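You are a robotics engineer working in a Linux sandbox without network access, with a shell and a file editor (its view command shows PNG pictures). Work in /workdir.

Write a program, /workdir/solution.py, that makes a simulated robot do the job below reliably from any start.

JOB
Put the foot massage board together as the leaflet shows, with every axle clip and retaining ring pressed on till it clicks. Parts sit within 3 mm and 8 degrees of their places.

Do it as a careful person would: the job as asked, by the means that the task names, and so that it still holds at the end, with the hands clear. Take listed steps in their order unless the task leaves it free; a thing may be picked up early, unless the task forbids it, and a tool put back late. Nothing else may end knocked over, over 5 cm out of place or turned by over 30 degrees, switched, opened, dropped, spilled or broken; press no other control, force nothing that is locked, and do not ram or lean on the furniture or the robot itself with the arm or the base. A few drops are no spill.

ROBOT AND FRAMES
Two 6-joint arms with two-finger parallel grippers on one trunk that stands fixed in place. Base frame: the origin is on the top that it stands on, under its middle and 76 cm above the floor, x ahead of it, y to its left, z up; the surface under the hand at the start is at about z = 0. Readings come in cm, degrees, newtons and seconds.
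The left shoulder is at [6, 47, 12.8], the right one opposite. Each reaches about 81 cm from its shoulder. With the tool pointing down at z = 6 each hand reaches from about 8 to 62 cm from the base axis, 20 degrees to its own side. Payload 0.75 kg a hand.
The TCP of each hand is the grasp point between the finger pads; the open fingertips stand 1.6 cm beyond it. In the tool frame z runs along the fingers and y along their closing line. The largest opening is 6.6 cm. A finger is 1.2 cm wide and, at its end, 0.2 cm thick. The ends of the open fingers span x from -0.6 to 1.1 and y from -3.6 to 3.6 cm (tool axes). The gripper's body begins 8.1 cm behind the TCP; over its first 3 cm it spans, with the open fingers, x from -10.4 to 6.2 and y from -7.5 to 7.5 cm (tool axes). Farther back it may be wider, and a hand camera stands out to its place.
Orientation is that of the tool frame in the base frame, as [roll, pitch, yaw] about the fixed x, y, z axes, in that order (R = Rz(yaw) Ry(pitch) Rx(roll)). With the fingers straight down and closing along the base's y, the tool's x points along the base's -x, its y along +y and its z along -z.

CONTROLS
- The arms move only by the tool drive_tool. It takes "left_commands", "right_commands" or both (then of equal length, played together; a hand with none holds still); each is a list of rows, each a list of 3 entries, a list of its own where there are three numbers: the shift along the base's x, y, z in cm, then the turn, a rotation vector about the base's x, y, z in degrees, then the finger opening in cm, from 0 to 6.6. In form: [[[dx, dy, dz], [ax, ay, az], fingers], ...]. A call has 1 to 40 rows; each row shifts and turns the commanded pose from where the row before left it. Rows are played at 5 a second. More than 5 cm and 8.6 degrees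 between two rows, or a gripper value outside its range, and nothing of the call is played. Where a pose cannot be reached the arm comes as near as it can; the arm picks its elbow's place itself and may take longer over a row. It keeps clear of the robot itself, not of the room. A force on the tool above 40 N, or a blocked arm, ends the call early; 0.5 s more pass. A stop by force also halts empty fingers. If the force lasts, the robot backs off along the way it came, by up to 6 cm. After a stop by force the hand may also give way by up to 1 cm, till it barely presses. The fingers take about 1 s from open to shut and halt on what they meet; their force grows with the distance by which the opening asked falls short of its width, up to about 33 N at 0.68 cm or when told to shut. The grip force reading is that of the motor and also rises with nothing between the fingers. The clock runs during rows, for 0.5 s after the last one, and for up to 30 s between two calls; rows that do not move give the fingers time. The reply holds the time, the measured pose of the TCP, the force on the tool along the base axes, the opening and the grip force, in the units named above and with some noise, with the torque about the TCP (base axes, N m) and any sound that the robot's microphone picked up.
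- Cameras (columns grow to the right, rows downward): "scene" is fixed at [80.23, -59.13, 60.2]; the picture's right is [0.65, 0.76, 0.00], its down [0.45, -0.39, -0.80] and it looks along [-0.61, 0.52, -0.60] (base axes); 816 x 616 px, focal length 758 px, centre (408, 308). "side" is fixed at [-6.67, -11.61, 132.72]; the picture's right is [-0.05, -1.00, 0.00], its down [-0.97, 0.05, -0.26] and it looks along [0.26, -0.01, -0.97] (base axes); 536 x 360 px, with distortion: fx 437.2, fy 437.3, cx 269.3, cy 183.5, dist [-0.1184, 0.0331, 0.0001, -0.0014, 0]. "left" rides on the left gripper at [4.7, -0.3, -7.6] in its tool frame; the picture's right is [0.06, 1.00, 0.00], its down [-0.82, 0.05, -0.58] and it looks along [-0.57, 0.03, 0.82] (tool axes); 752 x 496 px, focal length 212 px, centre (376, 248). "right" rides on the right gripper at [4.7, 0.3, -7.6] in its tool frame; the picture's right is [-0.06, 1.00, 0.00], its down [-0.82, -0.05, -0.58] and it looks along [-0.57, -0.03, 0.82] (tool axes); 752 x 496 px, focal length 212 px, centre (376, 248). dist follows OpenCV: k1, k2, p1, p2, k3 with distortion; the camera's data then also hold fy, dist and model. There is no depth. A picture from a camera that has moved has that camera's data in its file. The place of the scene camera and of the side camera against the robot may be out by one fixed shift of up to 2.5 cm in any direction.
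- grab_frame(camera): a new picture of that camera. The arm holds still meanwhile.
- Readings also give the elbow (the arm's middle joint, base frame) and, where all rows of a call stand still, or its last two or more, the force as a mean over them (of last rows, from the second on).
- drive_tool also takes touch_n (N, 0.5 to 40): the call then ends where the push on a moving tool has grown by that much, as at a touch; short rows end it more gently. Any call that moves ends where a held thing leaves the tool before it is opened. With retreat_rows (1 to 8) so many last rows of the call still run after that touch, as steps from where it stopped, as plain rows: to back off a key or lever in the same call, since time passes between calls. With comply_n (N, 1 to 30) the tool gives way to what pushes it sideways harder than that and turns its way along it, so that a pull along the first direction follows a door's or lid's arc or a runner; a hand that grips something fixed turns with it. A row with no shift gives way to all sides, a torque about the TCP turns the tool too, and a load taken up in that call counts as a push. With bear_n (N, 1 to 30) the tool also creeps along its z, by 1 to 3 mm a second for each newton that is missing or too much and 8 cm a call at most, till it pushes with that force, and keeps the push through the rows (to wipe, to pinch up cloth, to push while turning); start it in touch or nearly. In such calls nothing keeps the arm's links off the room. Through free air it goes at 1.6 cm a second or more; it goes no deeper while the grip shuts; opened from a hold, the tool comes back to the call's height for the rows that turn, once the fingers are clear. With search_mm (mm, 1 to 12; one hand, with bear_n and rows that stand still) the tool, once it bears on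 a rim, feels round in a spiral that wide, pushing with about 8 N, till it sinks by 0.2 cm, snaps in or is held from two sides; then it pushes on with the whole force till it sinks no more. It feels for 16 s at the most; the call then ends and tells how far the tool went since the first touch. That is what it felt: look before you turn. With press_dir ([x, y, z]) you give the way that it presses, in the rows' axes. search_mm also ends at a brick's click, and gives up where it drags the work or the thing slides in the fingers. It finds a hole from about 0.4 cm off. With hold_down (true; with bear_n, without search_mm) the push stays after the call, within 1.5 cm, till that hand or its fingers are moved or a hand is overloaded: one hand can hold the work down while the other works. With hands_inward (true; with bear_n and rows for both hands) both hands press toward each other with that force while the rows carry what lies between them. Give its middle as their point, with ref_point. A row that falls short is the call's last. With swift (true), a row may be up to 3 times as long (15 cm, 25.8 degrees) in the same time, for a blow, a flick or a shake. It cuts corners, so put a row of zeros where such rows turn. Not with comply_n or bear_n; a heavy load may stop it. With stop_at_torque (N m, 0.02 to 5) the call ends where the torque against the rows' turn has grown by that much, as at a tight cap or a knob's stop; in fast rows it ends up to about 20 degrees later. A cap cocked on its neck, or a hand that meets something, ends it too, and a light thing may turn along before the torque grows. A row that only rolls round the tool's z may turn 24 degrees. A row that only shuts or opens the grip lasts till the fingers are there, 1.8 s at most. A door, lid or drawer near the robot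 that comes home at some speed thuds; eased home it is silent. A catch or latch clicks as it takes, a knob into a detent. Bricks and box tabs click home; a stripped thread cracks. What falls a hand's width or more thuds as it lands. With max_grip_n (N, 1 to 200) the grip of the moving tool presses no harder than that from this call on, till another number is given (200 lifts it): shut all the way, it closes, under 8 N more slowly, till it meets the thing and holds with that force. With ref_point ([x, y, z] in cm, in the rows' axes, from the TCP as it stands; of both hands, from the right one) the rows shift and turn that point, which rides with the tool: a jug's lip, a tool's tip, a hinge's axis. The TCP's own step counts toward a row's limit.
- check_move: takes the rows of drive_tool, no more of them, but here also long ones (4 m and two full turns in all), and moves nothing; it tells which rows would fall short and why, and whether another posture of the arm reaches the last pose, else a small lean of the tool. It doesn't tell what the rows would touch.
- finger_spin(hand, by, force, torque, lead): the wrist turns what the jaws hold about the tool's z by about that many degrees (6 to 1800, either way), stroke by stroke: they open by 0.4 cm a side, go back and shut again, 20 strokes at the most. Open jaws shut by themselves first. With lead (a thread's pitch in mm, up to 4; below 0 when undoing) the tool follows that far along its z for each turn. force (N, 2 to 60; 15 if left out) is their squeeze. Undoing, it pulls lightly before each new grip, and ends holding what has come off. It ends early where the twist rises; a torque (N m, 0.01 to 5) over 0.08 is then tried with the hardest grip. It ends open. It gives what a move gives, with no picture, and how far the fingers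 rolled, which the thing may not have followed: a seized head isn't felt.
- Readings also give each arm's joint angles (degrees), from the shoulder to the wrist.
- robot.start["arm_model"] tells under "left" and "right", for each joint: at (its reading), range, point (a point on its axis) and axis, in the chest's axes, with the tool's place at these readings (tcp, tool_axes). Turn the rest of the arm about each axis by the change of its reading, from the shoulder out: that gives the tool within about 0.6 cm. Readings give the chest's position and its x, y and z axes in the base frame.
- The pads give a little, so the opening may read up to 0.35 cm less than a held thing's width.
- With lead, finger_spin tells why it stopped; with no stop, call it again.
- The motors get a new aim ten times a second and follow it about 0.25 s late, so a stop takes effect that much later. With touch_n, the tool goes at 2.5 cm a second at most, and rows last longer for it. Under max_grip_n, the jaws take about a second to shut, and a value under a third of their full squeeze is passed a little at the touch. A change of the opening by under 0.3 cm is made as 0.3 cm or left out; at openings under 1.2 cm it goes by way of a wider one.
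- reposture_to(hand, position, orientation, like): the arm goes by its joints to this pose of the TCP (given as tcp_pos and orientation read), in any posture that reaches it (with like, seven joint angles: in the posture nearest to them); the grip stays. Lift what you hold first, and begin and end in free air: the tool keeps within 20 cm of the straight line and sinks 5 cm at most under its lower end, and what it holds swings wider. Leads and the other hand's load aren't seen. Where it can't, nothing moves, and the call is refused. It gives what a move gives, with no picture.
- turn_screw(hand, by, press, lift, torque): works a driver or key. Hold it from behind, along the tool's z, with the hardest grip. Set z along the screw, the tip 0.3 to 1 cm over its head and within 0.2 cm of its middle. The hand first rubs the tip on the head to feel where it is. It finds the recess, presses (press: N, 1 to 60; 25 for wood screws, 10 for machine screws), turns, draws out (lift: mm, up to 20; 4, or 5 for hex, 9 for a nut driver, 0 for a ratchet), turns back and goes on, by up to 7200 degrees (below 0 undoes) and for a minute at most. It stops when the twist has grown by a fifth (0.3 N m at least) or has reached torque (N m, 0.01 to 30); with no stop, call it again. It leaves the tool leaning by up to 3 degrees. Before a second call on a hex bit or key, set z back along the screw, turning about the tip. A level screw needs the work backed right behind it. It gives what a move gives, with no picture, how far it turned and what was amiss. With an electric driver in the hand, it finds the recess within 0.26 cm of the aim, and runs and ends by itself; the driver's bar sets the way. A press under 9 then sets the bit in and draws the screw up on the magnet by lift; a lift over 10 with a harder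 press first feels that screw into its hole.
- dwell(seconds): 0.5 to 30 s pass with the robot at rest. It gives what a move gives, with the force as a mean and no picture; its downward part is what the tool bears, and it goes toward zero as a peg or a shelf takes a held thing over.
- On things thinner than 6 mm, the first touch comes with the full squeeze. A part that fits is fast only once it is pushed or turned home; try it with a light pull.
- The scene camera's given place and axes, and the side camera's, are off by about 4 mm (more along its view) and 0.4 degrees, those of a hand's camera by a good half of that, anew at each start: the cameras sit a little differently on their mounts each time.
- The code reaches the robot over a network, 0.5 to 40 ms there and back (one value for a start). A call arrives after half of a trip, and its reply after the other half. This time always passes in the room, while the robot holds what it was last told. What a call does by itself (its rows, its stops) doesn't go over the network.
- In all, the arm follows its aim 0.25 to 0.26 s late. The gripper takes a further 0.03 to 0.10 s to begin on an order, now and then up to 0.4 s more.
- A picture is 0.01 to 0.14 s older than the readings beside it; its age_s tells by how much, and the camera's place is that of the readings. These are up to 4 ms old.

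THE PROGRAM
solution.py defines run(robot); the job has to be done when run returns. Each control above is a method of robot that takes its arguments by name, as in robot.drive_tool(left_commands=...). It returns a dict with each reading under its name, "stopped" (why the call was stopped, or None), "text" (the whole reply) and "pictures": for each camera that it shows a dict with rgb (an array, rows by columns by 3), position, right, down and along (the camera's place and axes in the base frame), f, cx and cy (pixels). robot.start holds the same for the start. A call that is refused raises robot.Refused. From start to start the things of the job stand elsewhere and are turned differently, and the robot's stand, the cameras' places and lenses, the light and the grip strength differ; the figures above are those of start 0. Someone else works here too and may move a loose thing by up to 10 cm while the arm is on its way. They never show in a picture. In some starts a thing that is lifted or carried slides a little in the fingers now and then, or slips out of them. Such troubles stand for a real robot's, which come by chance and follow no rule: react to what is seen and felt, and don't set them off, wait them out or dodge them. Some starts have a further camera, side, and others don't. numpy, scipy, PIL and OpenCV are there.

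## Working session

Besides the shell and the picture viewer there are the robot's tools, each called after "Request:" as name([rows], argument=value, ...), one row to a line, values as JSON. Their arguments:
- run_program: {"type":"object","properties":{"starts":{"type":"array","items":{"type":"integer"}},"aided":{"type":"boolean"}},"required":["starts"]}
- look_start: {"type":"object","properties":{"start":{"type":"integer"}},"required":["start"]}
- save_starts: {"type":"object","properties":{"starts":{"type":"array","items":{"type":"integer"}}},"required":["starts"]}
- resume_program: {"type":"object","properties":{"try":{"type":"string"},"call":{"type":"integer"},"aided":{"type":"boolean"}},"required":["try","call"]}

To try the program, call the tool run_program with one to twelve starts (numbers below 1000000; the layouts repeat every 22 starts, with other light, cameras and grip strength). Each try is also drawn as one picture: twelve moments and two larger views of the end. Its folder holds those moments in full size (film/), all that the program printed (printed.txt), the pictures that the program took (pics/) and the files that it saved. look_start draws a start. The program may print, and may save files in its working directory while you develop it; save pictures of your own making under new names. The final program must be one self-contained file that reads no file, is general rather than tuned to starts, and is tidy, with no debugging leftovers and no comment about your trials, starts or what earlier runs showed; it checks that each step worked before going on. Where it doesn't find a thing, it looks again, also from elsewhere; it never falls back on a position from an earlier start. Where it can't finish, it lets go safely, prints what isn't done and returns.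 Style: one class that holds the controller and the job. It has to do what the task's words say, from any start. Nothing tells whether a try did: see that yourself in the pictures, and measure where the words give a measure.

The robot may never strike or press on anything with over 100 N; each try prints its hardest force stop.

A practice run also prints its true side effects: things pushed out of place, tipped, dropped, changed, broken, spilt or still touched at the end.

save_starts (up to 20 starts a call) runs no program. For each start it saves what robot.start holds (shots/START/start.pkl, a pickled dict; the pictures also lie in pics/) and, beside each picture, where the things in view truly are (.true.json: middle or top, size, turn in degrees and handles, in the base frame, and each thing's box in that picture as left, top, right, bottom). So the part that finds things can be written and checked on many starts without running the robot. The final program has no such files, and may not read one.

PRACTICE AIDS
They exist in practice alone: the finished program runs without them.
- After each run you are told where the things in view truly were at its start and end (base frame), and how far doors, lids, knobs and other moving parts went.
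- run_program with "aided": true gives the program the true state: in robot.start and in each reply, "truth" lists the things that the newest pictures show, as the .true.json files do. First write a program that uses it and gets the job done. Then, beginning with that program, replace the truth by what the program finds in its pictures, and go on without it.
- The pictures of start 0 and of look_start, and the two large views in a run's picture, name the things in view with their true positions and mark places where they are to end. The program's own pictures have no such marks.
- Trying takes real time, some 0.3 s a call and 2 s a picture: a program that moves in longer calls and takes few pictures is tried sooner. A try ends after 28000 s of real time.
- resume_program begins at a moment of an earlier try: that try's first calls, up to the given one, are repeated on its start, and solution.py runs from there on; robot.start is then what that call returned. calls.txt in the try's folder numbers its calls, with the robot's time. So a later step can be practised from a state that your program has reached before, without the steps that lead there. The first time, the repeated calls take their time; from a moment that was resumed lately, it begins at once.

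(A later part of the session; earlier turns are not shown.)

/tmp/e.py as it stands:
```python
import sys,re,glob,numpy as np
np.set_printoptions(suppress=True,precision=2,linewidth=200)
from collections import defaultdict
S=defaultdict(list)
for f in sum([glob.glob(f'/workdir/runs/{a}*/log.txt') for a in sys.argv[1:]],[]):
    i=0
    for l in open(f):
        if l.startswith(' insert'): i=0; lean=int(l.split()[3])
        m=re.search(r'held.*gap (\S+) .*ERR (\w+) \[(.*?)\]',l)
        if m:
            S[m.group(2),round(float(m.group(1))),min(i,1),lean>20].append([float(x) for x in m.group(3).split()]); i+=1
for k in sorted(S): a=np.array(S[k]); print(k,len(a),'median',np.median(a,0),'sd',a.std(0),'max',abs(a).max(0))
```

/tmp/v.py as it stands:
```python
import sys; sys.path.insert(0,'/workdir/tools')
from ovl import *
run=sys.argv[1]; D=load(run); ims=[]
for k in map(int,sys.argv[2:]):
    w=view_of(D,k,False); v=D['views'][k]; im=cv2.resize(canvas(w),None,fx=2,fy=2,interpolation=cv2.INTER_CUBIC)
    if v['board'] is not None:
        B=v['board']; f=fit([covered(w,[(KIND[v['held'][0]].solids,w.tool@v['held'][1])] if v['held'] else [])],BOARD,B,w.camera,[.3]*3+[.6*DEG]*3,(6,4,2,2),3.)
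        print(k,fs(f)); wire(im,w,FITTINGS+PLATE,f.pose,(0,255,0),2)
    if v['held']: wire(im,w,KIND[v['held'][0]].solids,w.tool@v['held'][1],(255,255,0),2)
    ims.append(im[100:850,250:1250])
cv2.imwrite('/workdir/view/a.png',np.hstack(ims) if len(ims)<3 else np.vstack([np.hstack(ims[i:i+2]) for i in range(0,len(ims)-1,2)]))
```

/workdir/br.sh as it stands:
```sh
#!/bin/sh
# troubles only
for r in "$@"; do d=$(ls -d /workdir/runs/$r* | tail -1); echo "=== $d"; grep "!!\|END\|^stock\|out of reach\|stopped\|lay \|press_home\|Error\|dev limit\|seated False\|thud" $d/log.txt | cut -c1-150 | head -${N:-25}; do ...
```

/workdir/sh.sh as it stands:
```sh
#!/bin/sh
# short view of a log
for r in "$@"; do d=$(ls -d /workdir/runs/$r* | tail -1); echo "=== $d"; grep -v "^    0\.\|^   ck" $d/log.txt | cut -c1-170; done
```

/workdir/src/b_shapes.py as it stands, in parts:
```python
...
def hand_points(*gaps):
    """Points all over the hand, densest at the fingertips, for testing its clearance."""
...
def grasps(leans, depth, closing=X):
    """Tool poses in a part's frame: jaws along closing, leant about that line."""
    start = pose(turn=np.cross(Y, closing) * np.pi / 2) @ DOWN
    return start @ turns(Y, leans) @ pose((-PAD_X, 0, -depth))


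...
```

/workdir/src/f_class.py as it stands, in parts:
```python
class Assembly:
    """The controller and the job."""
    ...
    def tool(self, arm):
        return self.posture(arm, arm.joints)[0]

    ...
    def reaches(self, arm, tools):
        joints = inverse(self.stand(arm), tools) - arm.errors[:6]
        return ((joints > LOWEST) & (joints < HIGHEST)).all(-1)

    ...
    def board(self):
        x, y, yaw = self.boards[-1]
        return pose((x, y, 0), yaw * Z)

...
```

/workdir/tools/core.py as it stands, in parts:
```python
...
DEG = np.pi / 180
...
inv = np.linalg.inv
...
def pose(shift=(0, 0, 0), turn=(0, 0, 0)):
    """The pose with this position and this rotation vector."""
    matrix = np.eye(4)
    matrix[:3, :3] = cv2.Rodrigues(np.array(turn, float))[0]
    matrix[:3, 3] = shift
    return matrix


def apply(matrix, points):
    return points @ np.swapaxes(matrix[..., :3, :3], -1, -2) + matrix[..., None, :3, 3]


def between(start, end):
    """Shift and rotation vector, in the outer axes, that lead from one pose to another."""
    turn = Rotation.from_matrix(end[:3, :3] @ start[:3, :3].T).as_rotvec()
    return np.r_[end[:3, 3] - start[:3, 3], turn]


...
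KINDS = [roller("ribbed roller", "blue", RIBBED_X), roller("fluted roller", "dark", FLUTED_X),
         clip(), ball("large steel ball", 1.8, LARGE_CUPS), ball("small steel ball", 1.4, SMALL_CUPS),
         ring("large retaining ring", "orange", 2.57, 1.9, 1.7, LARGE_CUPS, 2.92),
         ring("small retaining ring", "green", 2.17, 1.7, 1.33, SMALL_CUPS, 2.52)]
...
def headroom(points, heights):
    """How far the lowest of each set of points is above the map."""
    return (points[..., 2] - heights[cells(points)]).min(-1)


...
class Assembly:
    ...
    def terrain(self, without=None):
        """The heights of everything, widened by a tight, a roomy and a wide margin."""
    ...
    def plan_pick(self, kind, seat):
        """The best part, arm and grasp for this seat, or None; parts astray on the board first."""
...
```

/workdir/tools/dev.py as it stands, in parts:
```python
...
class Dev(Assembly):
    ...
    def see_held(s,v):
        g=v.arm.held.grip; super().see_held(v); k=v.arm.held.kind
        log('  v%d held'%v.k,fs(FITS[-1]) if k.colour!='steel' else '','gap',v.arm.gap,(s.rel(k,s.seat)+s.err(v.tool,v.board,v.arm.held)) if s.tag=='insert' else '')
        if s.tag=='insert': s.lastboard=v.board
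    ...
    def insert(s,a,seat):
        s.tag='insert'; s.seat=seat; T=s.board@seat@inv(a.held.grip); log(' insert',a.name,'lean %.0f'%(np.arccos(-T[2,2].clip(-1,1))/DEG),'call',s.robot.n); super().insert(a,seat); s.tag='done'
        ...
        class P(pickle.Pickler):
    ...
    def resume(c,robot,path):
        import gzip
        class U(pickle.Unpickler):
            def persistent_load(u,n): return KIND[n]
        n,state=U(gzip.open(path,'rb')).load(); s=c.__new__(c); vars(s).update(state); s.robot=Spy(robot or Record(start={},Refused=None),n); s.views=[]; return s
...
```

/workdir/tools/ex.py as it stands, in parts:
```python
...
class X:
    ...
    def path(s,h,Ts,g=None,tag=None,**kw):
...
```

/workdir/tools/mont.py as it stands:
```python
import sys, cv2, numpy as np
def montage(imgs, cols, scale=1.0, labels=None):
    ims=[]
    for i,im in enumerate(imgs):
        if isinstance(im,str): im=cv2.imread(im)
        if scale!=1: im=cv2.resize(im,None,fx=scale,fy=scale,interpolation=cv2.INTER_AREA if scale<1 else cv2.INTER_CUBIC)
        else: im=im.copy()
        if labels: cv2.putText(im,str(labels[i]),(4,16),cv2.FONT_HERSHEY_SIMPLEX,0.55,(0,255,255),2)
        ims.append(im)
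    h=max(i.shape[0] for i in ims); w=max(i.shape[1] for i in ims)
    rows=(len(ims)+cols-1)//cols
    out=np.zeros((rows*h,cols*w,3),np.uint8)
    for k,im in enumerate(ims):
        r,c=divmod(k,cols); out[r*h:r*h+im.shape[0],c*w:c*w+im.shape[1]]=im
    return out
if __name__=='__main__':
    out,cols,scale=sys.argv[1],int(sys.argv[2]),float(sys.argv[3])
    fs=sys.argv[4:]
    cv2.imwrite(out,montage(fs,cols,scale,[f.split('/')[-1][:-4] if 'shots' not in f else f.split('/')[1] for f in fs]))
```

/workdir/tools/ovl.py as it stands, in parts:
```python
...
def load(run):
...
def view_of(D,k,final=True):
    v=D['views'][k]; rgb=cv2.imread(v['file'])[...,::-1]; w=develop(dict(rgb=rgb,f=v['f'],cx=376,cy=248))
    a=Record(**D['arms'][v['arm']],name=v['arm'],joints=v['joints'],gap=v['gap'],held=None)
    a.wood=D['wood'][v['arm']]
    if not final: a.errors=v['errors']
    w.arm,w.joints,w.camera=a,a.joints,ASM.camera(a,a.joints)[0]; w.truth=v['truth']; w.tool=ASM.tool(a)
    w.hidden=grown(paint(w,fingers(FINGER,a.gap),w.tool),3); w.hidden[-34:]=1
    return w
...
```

```bash
cd /workdir && N=14 ./br.sh 023_start20 023_start12 023_start3 023_start10 023_start6 023_start4 023_start21 023_start11 | grep -v " lay "; ./sh.sh 023_start3 | tail -24; python /tmp/e.py 023
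```

```text
=== /workdir/runs/023_start20
stock 14 missing 0 call 64 sightings 29 epochs 1
 !! SETBACK the fingers did not get down round the fluted roller call 109
stock 13 missing 0 call 150 sightings 50 epochs 1
 !! SETBACK the fingers did not get down round the fluted roller call 163
stock 13 missing 0 call 203 sightings 67 epochs 1
 !! SETBACK the axle clip is not where it was call 273
stock 11 missing 0 call 313 sightings 89 epochs 1
END calls 654 mounted 14 cpu 58
=== /workdir/runs/023_start12
stock 14 missing 0 call 64 sightings 30 epochs 1
END calls 542 mounted 14 cpu 31
=== /workdir/runs/023_start3
stock 14 missing 0 call 64 sightings 30 epochs 1
 !! SETBACK there is no way to put the large retaining ring down call 436
 !! SETBACK there is no way to put the large retaining ring down call 438
 !! SETBACK there is no way to put the large retaining ring down call 440
 !! SETBACK there is no way to put the large retaining ring down call 442
 !! SETBACK there is no way to put the large retaining ring down call 444
 !! SETBACK there is no way to put the large retaining ring down call 446
 !! SETBACK there is no way to put the large retaining ring down call 448
 !! SETBACK there is no way to put the large retaining ring down call 450
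 !! SETBACK there is no way to put the large retaining ring down call 452
dev limit
END calls 452 mounted 11 cpu 34
=== /workdir/runs/023_start10
stock 14 missing 0 call 64 sightings 30 epochs 3
 !! SETBACK the board is not where it was call 86
 !! SETBACK the small retaining ring did not go down into its seat call 596
END calls 651 mounted 14 cpu 39
=== /workdir/runs/023_start6
stock 14 missing 0 call 64 sightings 30 epochs 1
   [call 295] right hand out of reach, approached as far as the arm can: row 25 (row 25: the arm would meet the robot's body; short by 0.6 cm and 0.0 
   [call 297] right hand out of reach, approached as far as the arm can: row 1 (row 1: the arm would meet the robot's body; short by 0.8 cm and 0.0 de
END calls 521 mounted 14 cpu 25
=== /workdir/runs/023_start4
stock 14 missing 0 call 64 sightings 28 epochs 1
 !! SETBACK the fingers did not get down round the fluted roller call 107
stock 13 missing 0 call 147 sightings 49 epochs 2
 !! SETBACK there is no way to put the axle clip down call 303
END calls 578 mounted 14 cpu 44
=== /workdir/runs/023_start21
stock 14 missing 0 call 64 sightings 30 epochs 1
 !! SETBACK no small steel ball is in sight and in reach call 350
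stock 5 missing 0 call 390 sightings 71 epochs 2
 !! SETBACK no small steel ball is in sight and in reach call 390
stock 5 missing 0 call 430 sightings 85 epochs 2
 press_home call 546
END calls 591 mounted 14 cpu 38
=== /workdir/runs/023_start11
stock 14 missing 0 call 64 sightings 30 epochs 1
 press_home call 271
END calls 505 mounted 14 cpu 29
 pick right [ 33.31 -23.62   1.89] cost 0.09 lean 1 w5.1 call 393
  lower left -0.10 side [0.2 0.3 0.3 0.2 0.4 0.2] push [5 5 5 5 5 5]
  v81 held 0.97 n273 h-0.14 [ 0.05  0.02 -0.02] [-0.02  0.05  1.81] gap 4.98 
 insert right lean 0 call 406
  v82 held 0.99 n215 h-0.16 [ 0.02  0.01 -0.04] [0.03 0.55 0.17] gap 4.98 TRUE [-0.2  -0.04  3.33] yaw -53 tilt 1 ERR orange [-0.03 -0.09  0.  ]
  v83 held 0.96 n228 h-0.12 [ 0.01 -0.01 -0.  ] [-0.25 -0.37  0.27] gap 4.98 TRUE [0.01 0.04 1.43] yaw -52 tilt 1 ERR orange [ 0.   -0.08  0.06]
  lower left 0.17 side [1.1 0.3 0.2 0.6 0.8] push [ 5  5  6 11 17]
   [call 418] heard: snap
  press [17  3] moved [-0.05 -0.08 -0.07] F [ 2.2  6.  16.9]
## large retaining ring 1 t=578
 pick right [ 44.66 -38.43   1.48] cost 2.74 lean 24 w5.1 call 422
  lower left -0.03 side [0.4 0.5 0.7 0.4 0.2 1.1 0.6] push [4 4 5 5 5 4 6]
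  v85 held 0.55 n91 h-0.04 [ 0.05  0.05 -0.11] [-2.71  5.83  1.3 ] gap 4.92 
 !! SETBACK there is no way to put the large retaining ring down call 436
 !! SETBACK there is no way to put the large retaining ring down call 438
 !! SETBACK there is no way to put the large retaining ring down call 440
 !! SETBACK there is no way to put the large retaining ring down call 442
 !! SETBACK there is no way to put the large retaining ring down call 444
 !! SETBACK there is no way to put the large retaining ring down call 446
 !! SETBACK there is no way to put the large retaining ring down call 448
 !! SETBACK there is no way to put the large retaining ring down call 450
 !! SETBACK there is no way to put the large retaining ring down call 452
dev limit
END calls 452 mounted 11 cpu 34
('blue', 3, 0, False) 1 median [ 0.04 -0.04 -0.04] sd [0. 0. 0.] max [0.04 0.04 0.04]
('blue', 3, 1, False) 1 median [0.07 0.   0.03] sd [0. 0. 0.] max [0.07 0.   0.03]
('blue', 4, 0, False) 6 median [ 0.02  0.   -0.04] sd [0.05 0.03 0.03] max [0.09 0.08 0.08]
('blue', 4, 0, True) 2 median [ 0.06 -0.05  0.03] sd [0.02 0.01 0.01] max [0.07 0.06 0.04]
('blue', 4, 1, False) 6 median [ 0.04 -0.03 -0.08] sd [0.06 0.02 0.05] max [0.12 0.05 0.14]
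('blue', 4, 1, True) 1 median [0.06 0.04 0.01] sd [0. 0. 0.] max [0.06 0.04 0.01]
('dark', 3, 0, False) 1 median [ 0.07 -0.06 -0.03] sd [0. 0. 0.] max [0.07 0.06 0.03]
('dark', 3, 1, False) 1 median [0.11 0.03 0.09] sd [0. 0. 0.] max [0.11 0.03 0.09]
('dark', 4, 0, False) 7 median [ 0.05 -0.03 -0.01] sd [0.04 0.05 0.04] max [0.09 0.13 0.11]
('dark', 4, 1, False) 7 median [ 0.05 -0.03 -0.01] sd [0.04 0.04 0.09] max [0.13 0.08 0.2 ]
('green', 4, 0, False) 15 median [ 0.03  0.   -0.01] sd [0.06 0.06 0.05] max [0.14 0.13 0.12]
('green', 4, 1, False) 15 median [ 0.02  0.   -0.02] sd [0.05 0.04 0.04] max [0.14 0.1  0.13]
('orange', 5, 0, False) 12 median [-0.03 -0.01 -0.01] sd [0.06 0.06 0.06] max [0.13 0.12 0.17]
('orange', 5, 0, True) 3 median [-0.04  0.03 -0.04] sd [0.04 0.04 0.04] max [0.08 0.05 0.07]
('orange', 5, 1, False) 12 median [-0.01  0.01  0.06] sd [0.03 0.04 0.06] max [0.1  0.08 0.13]
('orange', 5, 1, True) 3 median [-0.07  0.03 -0.03] sd [0.04 0.04 0.05] max [0.12 0.09 0.07]
('red', 3, 0, False) 27 median [-0.03  0.03 -0.02] sd [0.1  0.05 0.08] max [0.25 0.09 0.2 ]
('red', 3, 0, True) 5 median [-0.01 -0.01  0.  ] sd [0.1  0.06 0.09] max [0.22 0.1  0.21]
('red', 3, 1, False) 27 median [-0.04  0.02 -0.05] sd [0.09 0.05 0.1 ] max [0.27 0.1  0.25]
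('red', 3, 1, True) 5 median [ 0.   -0.01  0.03] sd [0.11 0.02 0.08] max [0.26 0.05 0.14]
('steel', 3, 0, False) 30 median [-0.04 -0.01 -0.01] sd [0.06 0.04 0.08] max [0.16 0.07 0.35]
('steel', 3, 1, False) 30 median [-0.04 -0.01 -0.03] sd [0.06 0.04 0.08] max [0.19 0.08 0.3 ]
('steel', 4, 0, False) 2 median [ 0.03 -0.   -0.05] sd [0.02 0.08 0.04] max [0.05 0.08 0.09]
('steel', 4, 1, False) 2 median [ 0.06  0.01 -0.01] sd [0.   0.07 0.07] max [0.06 0.07 0.09]
```

View /workdir/runs/023_start3/film.png

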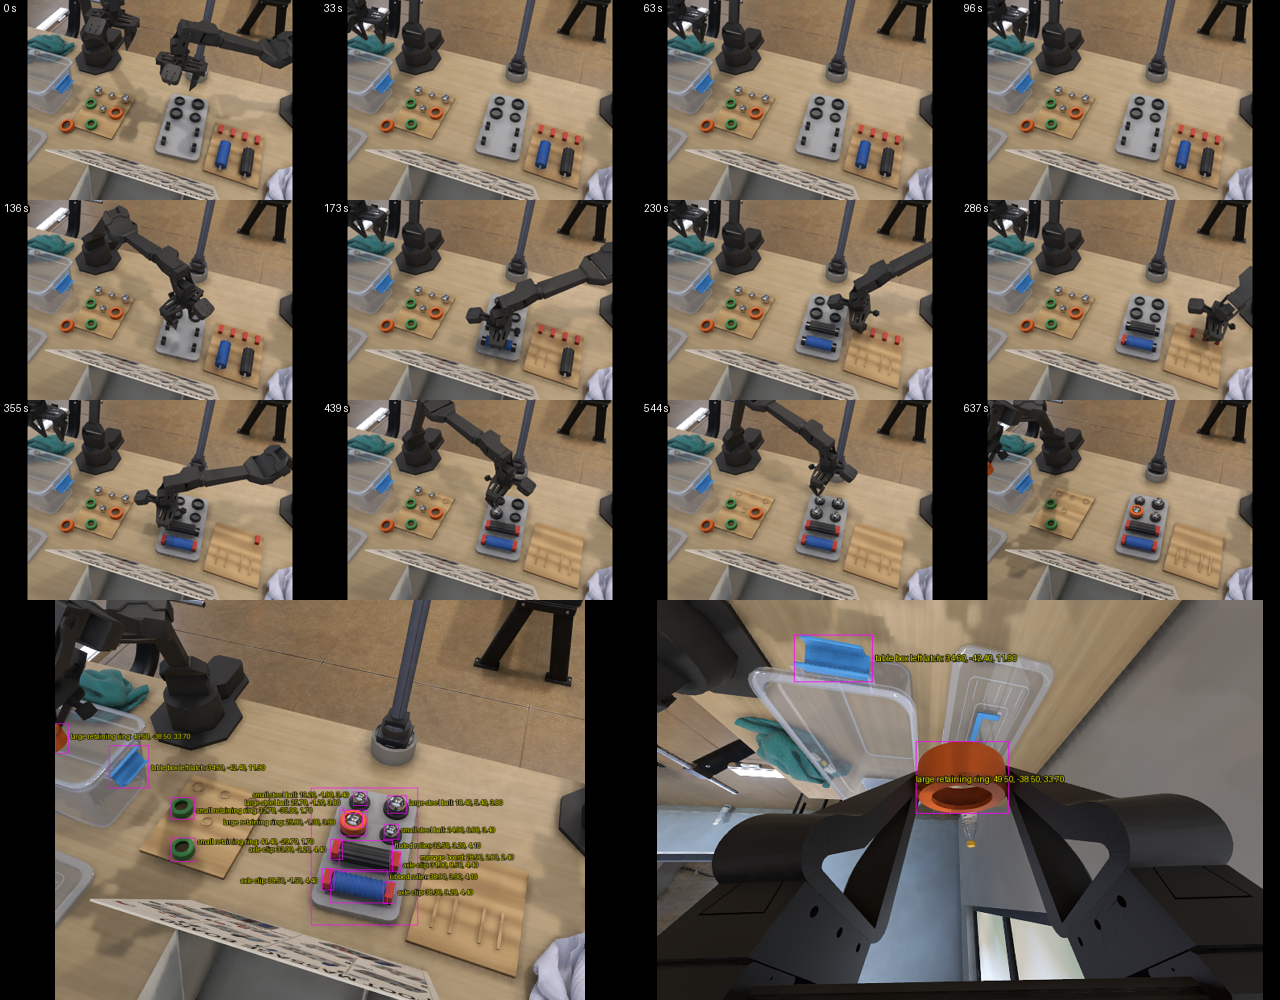

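```bash
cd /workdir && cat > /tmp/p.py <<'E'
import sys; sys.path.insert(0,'/workdir/tools')
from ovl import *
import dev; dev.log=print
run='023_start3'; D=load(run)
s=Dev.resume(None,f'/workdir/runs/{run}/ck_5_1.pkl'); k=KINDS[5]; s.setbacks=0
p=s.plan_pick(k,k.seats[1]); print(p.grasp,p.cost,p.part.pose[2,:3],p.tool[:3,2])
s.loose=[q for q in s.loose if q is not p.part]
a=p.arm; meant=inv(k.grasps[p.grasp]); a.held=Record(kind=k,grip=D['views'][85]['held'][1],meant=meant,width=5.14,tries=0)
w=view_of(D,85,False); w.gap=w.arm.gap; w.arm.held=a.held; Assembly.see_held(s,w)
print(between(meant,a.held.grip)*[1,1,1,57,57,57]); print(a.held.grip)
t=s.terrain()
for g in(meant,a.held.grip):
  T=s.board@k.seats[1]@k.twins@inv(g); P=apply(T,hand_points(5.14,6.04)); print('lean',np.arccos(-T[0,2,2])/DEG,'reach',s.reaches(a,T).sum(),headroom(P,t.tight).max())
  T=pose((15,-15,0))@k.rests[0]@k.twins@inv(g); P=apply(T,hand_points(5.14,6.04)); print('  table reach',s.reaches(a,T).sum(),P[...,2].min())
E
python /tmp/p.py; for s in 20 4; do grep -B3 "did not get down" runs/023_start$s/log.txt | cut -c1-150; done;  grep -B3 "not where it was" runs/023_start20/log.txt | cut -c1-150; grep -B3 -A3 "no way" runs/023_start4/log.txt | cut -c1-150; grep "steel ball \[" runs/023_start21/log.txt; grep -B4 "did not go down" runs/023_start10/log.txt | cut -c1-170
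```

```text
33 2.738969626799057 [-0.16  0.14  0.98] [-0.11 -0.38 -0.92]
[-0.03  0.05 -0.19 -2.13  6.48  1.56]
[[-0.03  0.8  -0.59  0.12]
 [ 1.    0.   -0.05  0.05]
 [-0.04 -0.6  -0.8   0.81]
 [ 0.    0.    0.    1.  ]]
lean 30.000000000000053 reach 15 0.9112965831710076
  table reach 20 0.10538475772933675
lean 36.59914716715079 reach 15 -0.20743279353355604
  table reach 19 -0.2397771390807404
   ck 1_0 call 94
 pick right [33.16 11.7   2.8 ] cost 2.04 lean 24 w3.7 call 94
  lower left 0.42 side [1.3 3.2 1.  0.6 1.2 0.4 3.1 2.8 2.4 1.9] push [ 2  4 -1  2  2  4  5  8 11 16]
 !! SETBACK the fingers did not get down round the fluted roller call 109
--
    0.45 axle clip [20.55  7.92  1.68] up [ 0.01  1.   -0.01]
 pick right [33.03 11.13  2.85] cost 2.22 lean 24 w3.7 call 150
  lower left 0.39 side [1.4 2.1 1.1 1.9 1.3 0.6 0.6] push [ 3  4  0 -1  2  8 15]
 !! SETBACK the fingers did not get down round the fluted roller call 163
   ck 1_0 call 95
 pick right [32.92 10.89  2.78] cost 1.49 lean 20 w3.7 call 95
  lower left 0.40 side [1.  0.7 2.3 0.4 1.2 1. ] push [ 0  2  5  1  2 14]
 !! SETBACK the fingers did not get down round the fluted roller call 107
## axle clip 1 t=436
   ck 2_1 call 270
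 pick right [22.66  4.87  1.81] cost 1.74 lean 0 w3.1 call 270
 !! SETBACK the axle clip is not where it was call 273
 pick left [20.58 13.69  1.6 ] cost 8.88 lean 40 w3.1 call 287
  lower left 0.07 side [1.1 1.2 0.4 0.5 0.5 1.  1. ] push [4 4 5 5 5 8 9]
  v75 held 0.71 n122 h-0.26 [-0.05 -0.01 -0.14] [ -1.14 -18.56  -0.26] gap 2.98 
 !! SETBACK there is no way to put the axle clip down call 303
 lay [11.   9.   0.7] up [0. 1. 0.] call 305
  v76 held 0.92 n154 h-0.45 [ 0.07 -0.    0.01] [-0.4  16.75 -0.5 ] gap 2.98 
  lower left 0.29 side [0.8 0.3 1.1 1.8 1.6] push [ 6  4  9 13 18]
    0.60 large steel ball [ 20.95 -32.75   2.68] up [0. 0. 1.]
    0.57 small steel ball [ 28.23 -39.11   2.29] up [-0. -0.  1.]
    0.56 large steel ball [ 20.68 -45.17   2.7 ] up [-0. -0.  1.]
    0.49 small steel ball [ 23.42 -39.13   1.42] up [-0.  0.  1.]
    0.53 small steel ball [ 23.34 -39.14   1.44] up [0. 0. 1.]
    0.53 small steel ball [ 23.49 -39.25   2.29] up [ 0. -0.  1.]
 insert right lean 0 call 587
  v105 held 0.90 n179 h-0.09 [ 0.01  0.   -0.04] [-0.15  1.02 -0.39] gap 4.16 TRUE [-0.14  0.15  3.23] yaw -83 tilt 1 ERR green [-0.05  0.05  0.02]
  v106 held 0.81 n164 h0.16 [-0.    0.    0.02] [ 0.05 -0.85  0.42] gap 4.16 TRUE [0.15 0.03 1.43] yaw -83 tilt 0 ERR green [-0.03  0.   -0.01]
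  lower left 0.64 side [1.3] push [15]
 !! SETBACK the small retaining ring did not go down into its seat call 596
```

```bash
cd /workdir && for s in 20 12 3 10 6 4 21 11; do echo -n "$s: "; grep -h "held.*ERR red" runs/023_start$s/log.txt | sed 's/.*held [0-9.]* n[0-9]* \(h[-0-9.]*\).*gap \([0-9.]*\).*ERR red/\1 \2/' | awk 'NR%2==0' | tr '\n' ';' | sed 's/  */ /g'; echo; done; grep -B2 -A1 "press_home" runs/023_start11/log.txt runs/023_start21/log.txt -h | cut -c1-170; grep -B5 "press_home" runs/023_start11/log.txt runs/023_start21/log.txt -h | grep "lower\|bottom"| cut -c1-170; python /tmp/v.py 023_start4 75 76; cp view/a.png view/b.png; grep -h "axle clip \[" runs/023_start20/log.txt | tail -7
```

```text
20: h-0.22 2.96 [-0.05 -0.05 0.03];h-0.11 2.94 [-0.09 0.03 0.01];h0.20 2.97 [ 0.02 0.01 -0.25];h-0.09 2.97 [0.03 0.01 0.14];
12: h0.31 2.99 [ 0.11 -0.05 -0.18];h0.15 2.99 [ 0.15 -0.05 -0.23];h-0.05 2.99 [-0.01 0.06 -0.14];h-0.42 2.99 [-0.01 -0.05 0.03];
3: h-0.11 2.98 [-0.01 0.04 -0.11];h-0.19 2.96 [-0.06 0.08 -0. ];h-0.37 2.96 [-0.07 0.07 0.02];h-0.15 2.96 [-0.03 0.01 0.02];
10: h0.00 2.96 [ 0.12 -0.02 -0.07];h-0.23 2.96 [ 0.04 -0.03 -0.07];h-0.14 2.96 [-0. 0.07 -0.05];h-0.03 2.96 [-0.05 0.05 -0.15];
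6: h-0.35 2.94 [-0.1 0.01 0.03];h-0.02 2.94 [-0.16 0.07 0.08];h0.07 2.98 [ 0.03 0.05 -0.18];h0.00 2.98 [-0.11 0.07 -0.11];
4: h-0.06 2.98 [ 0.09 0.02 -0.07];h-0.42 2.94 [-0.06 -0.03 0.06];h-0.07 2.98 [-0.01 0.05 -0.15];h-0.24 2.98 [ 0. -0.03 0.01];
21: h-0.36 2.92 [-0.08 -0.1 0.12];h-0.39 2.92 [-0.27 0.04 0.07];h-0.06 2.96 [-0.02 -0.07 -0.05];h-0.18 2.96 [-0.05 0.02 -0.06];
11: h-0.29 2.93 [-0.04 0.02 0.12];h-0.04 2.93 [-0.06 0.08 -0.04];h0.15 2.97 [ 0.01 -0.01 -0.07];h0.04 2.97 [-0.26 -0.01 0.12];
  press [14 17 20 20 23 26 29  7] moved [ 0.1  -0.02 -0.59] F [-5.2  5.3 29.3]
  v60 seated True 0.67 n124 h-0.02 [0.05 0.02 0.06] [ 2.05 -6.3   2.46] TRUE [ 0.   -0.04  0.13] yaw -1 tilt 0
 press_home call 271
  lower left 0.06 side [0.6 0.3 0.7 0.5] push [ 5  6  6 11]
--
  press [22 20 24 17 23 23 23 28 34 10] moved [-0.15 -0.07 -0.65] F [ 4.1 12.6 34.5]
  v127 seated True 0.66 n122 h1.00 [-0.07  0.17 -0.19] [-2.27 -0.57 -0.83] TRUE [-0.01  0.06  0.23] yaw 83 tilt 0
 press_home call 546
  lower left 0.24 side [1.2 0.9 1.4] push [ 5  7 16]
  lower left 0.50 side [0.6 1.2 1.2 1.  1.3 1.3] push [ 3  5 10 10 12 15]
  bottom TRUE [0.01 0.16 0.63] yaw 2 tilt 7  ERR red [-0.26 -0.02  0.18]
  lower left 0.58 side [1.9 1.7 1.6] push [ 6 12 17]
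75 0.86 n64 h-0.12 [-0.26 -0.01 -0.21] [-0.43 -0.02 -0.13]
76 0.58 n59 h0.06 [-0.07  0.   -0.04] [-0.23 -0.12 -0.4 ]
    0.77 axle clip [22.66  4.87  1.81] up [-0.  0.  1.]
    0.75 axle clip [22.76  0.5   1.84] up [-0.    0.01  1.  ]
    0.69 axle clip [22.51 13.68  1.85] up [0. 0. 1.]
    0.45 axle clip [20.5   7.95  1.66] up [ 0.01  1.   -0.01]
    0.77 axle clip [26.35  1.01  1.82] up [0.   0.01 1.  ]
    0.73 axle clip [22.49 14.19  1.83] up [ 0. -0.  1.]
    0.54 axle clip [20.47  8.47  1.71] up [ 0.01  1.   -0.02]
```

View /workdir/view/b.png

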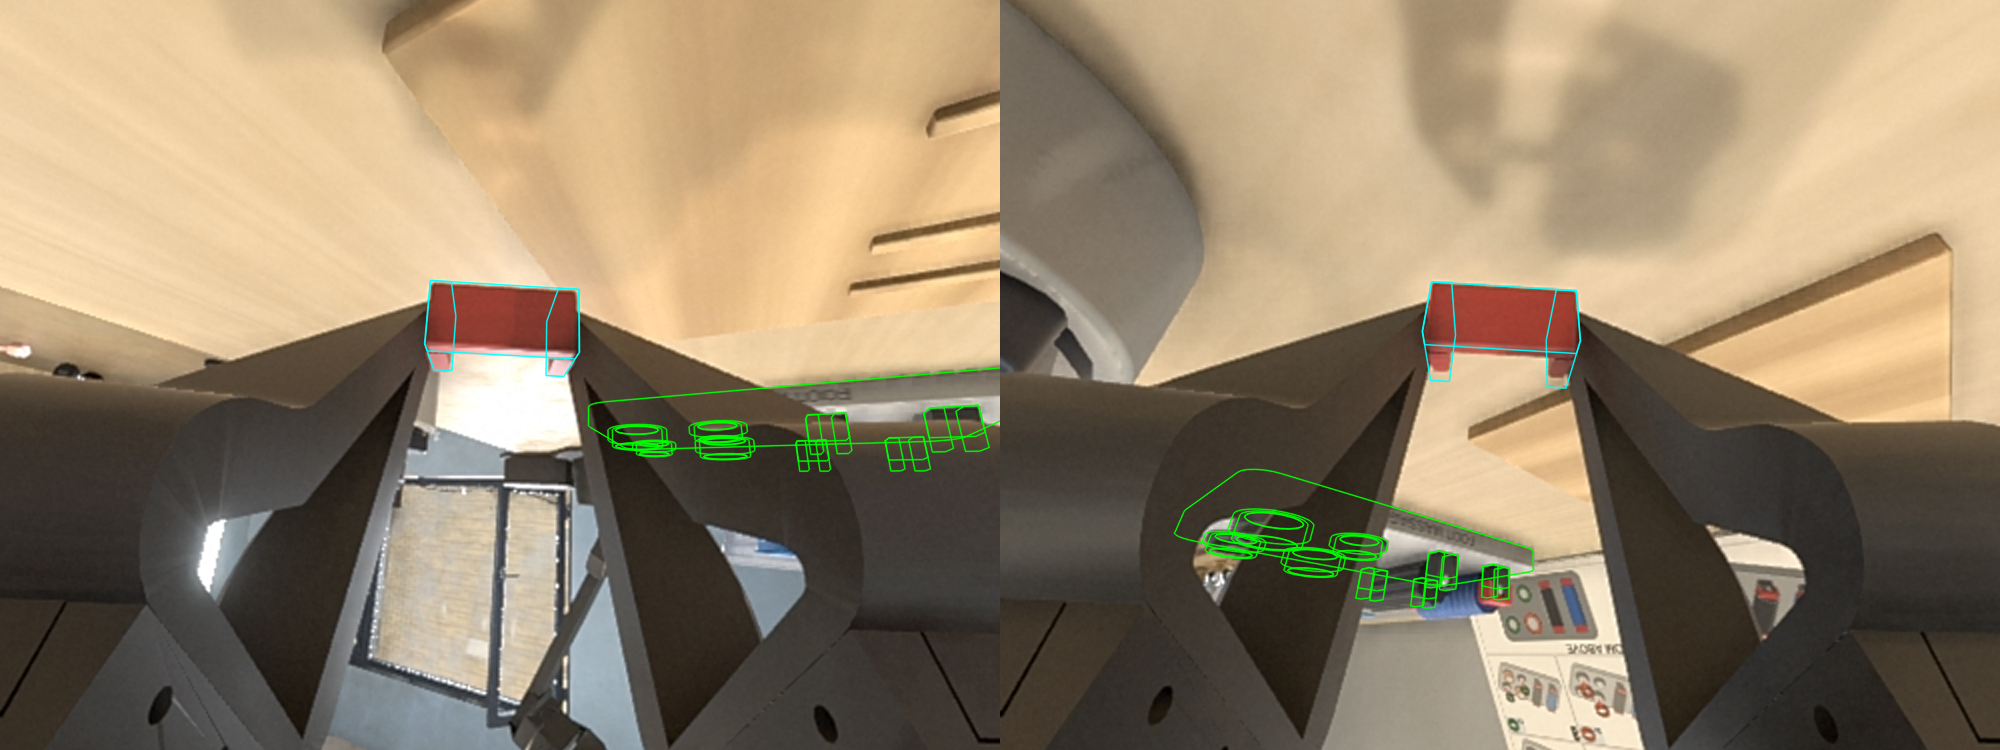

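```bash
cd /workdir && ls && wc -l src/*.py
```

```text
br.sh
build.sh
devsol.py
pics
runs
sh.sh
shots
solution.py
src
start0
tools
versions
view
  121 src/a_geometry.py
  168 src/b_shapes.py
  173 src/c_vision.py
  127 src/d_search.py
   67 src/e_terrain.py
  447 src/f_class.py
  101 src/g_plan.py
  194 src/h_job.py
 1398 total
```

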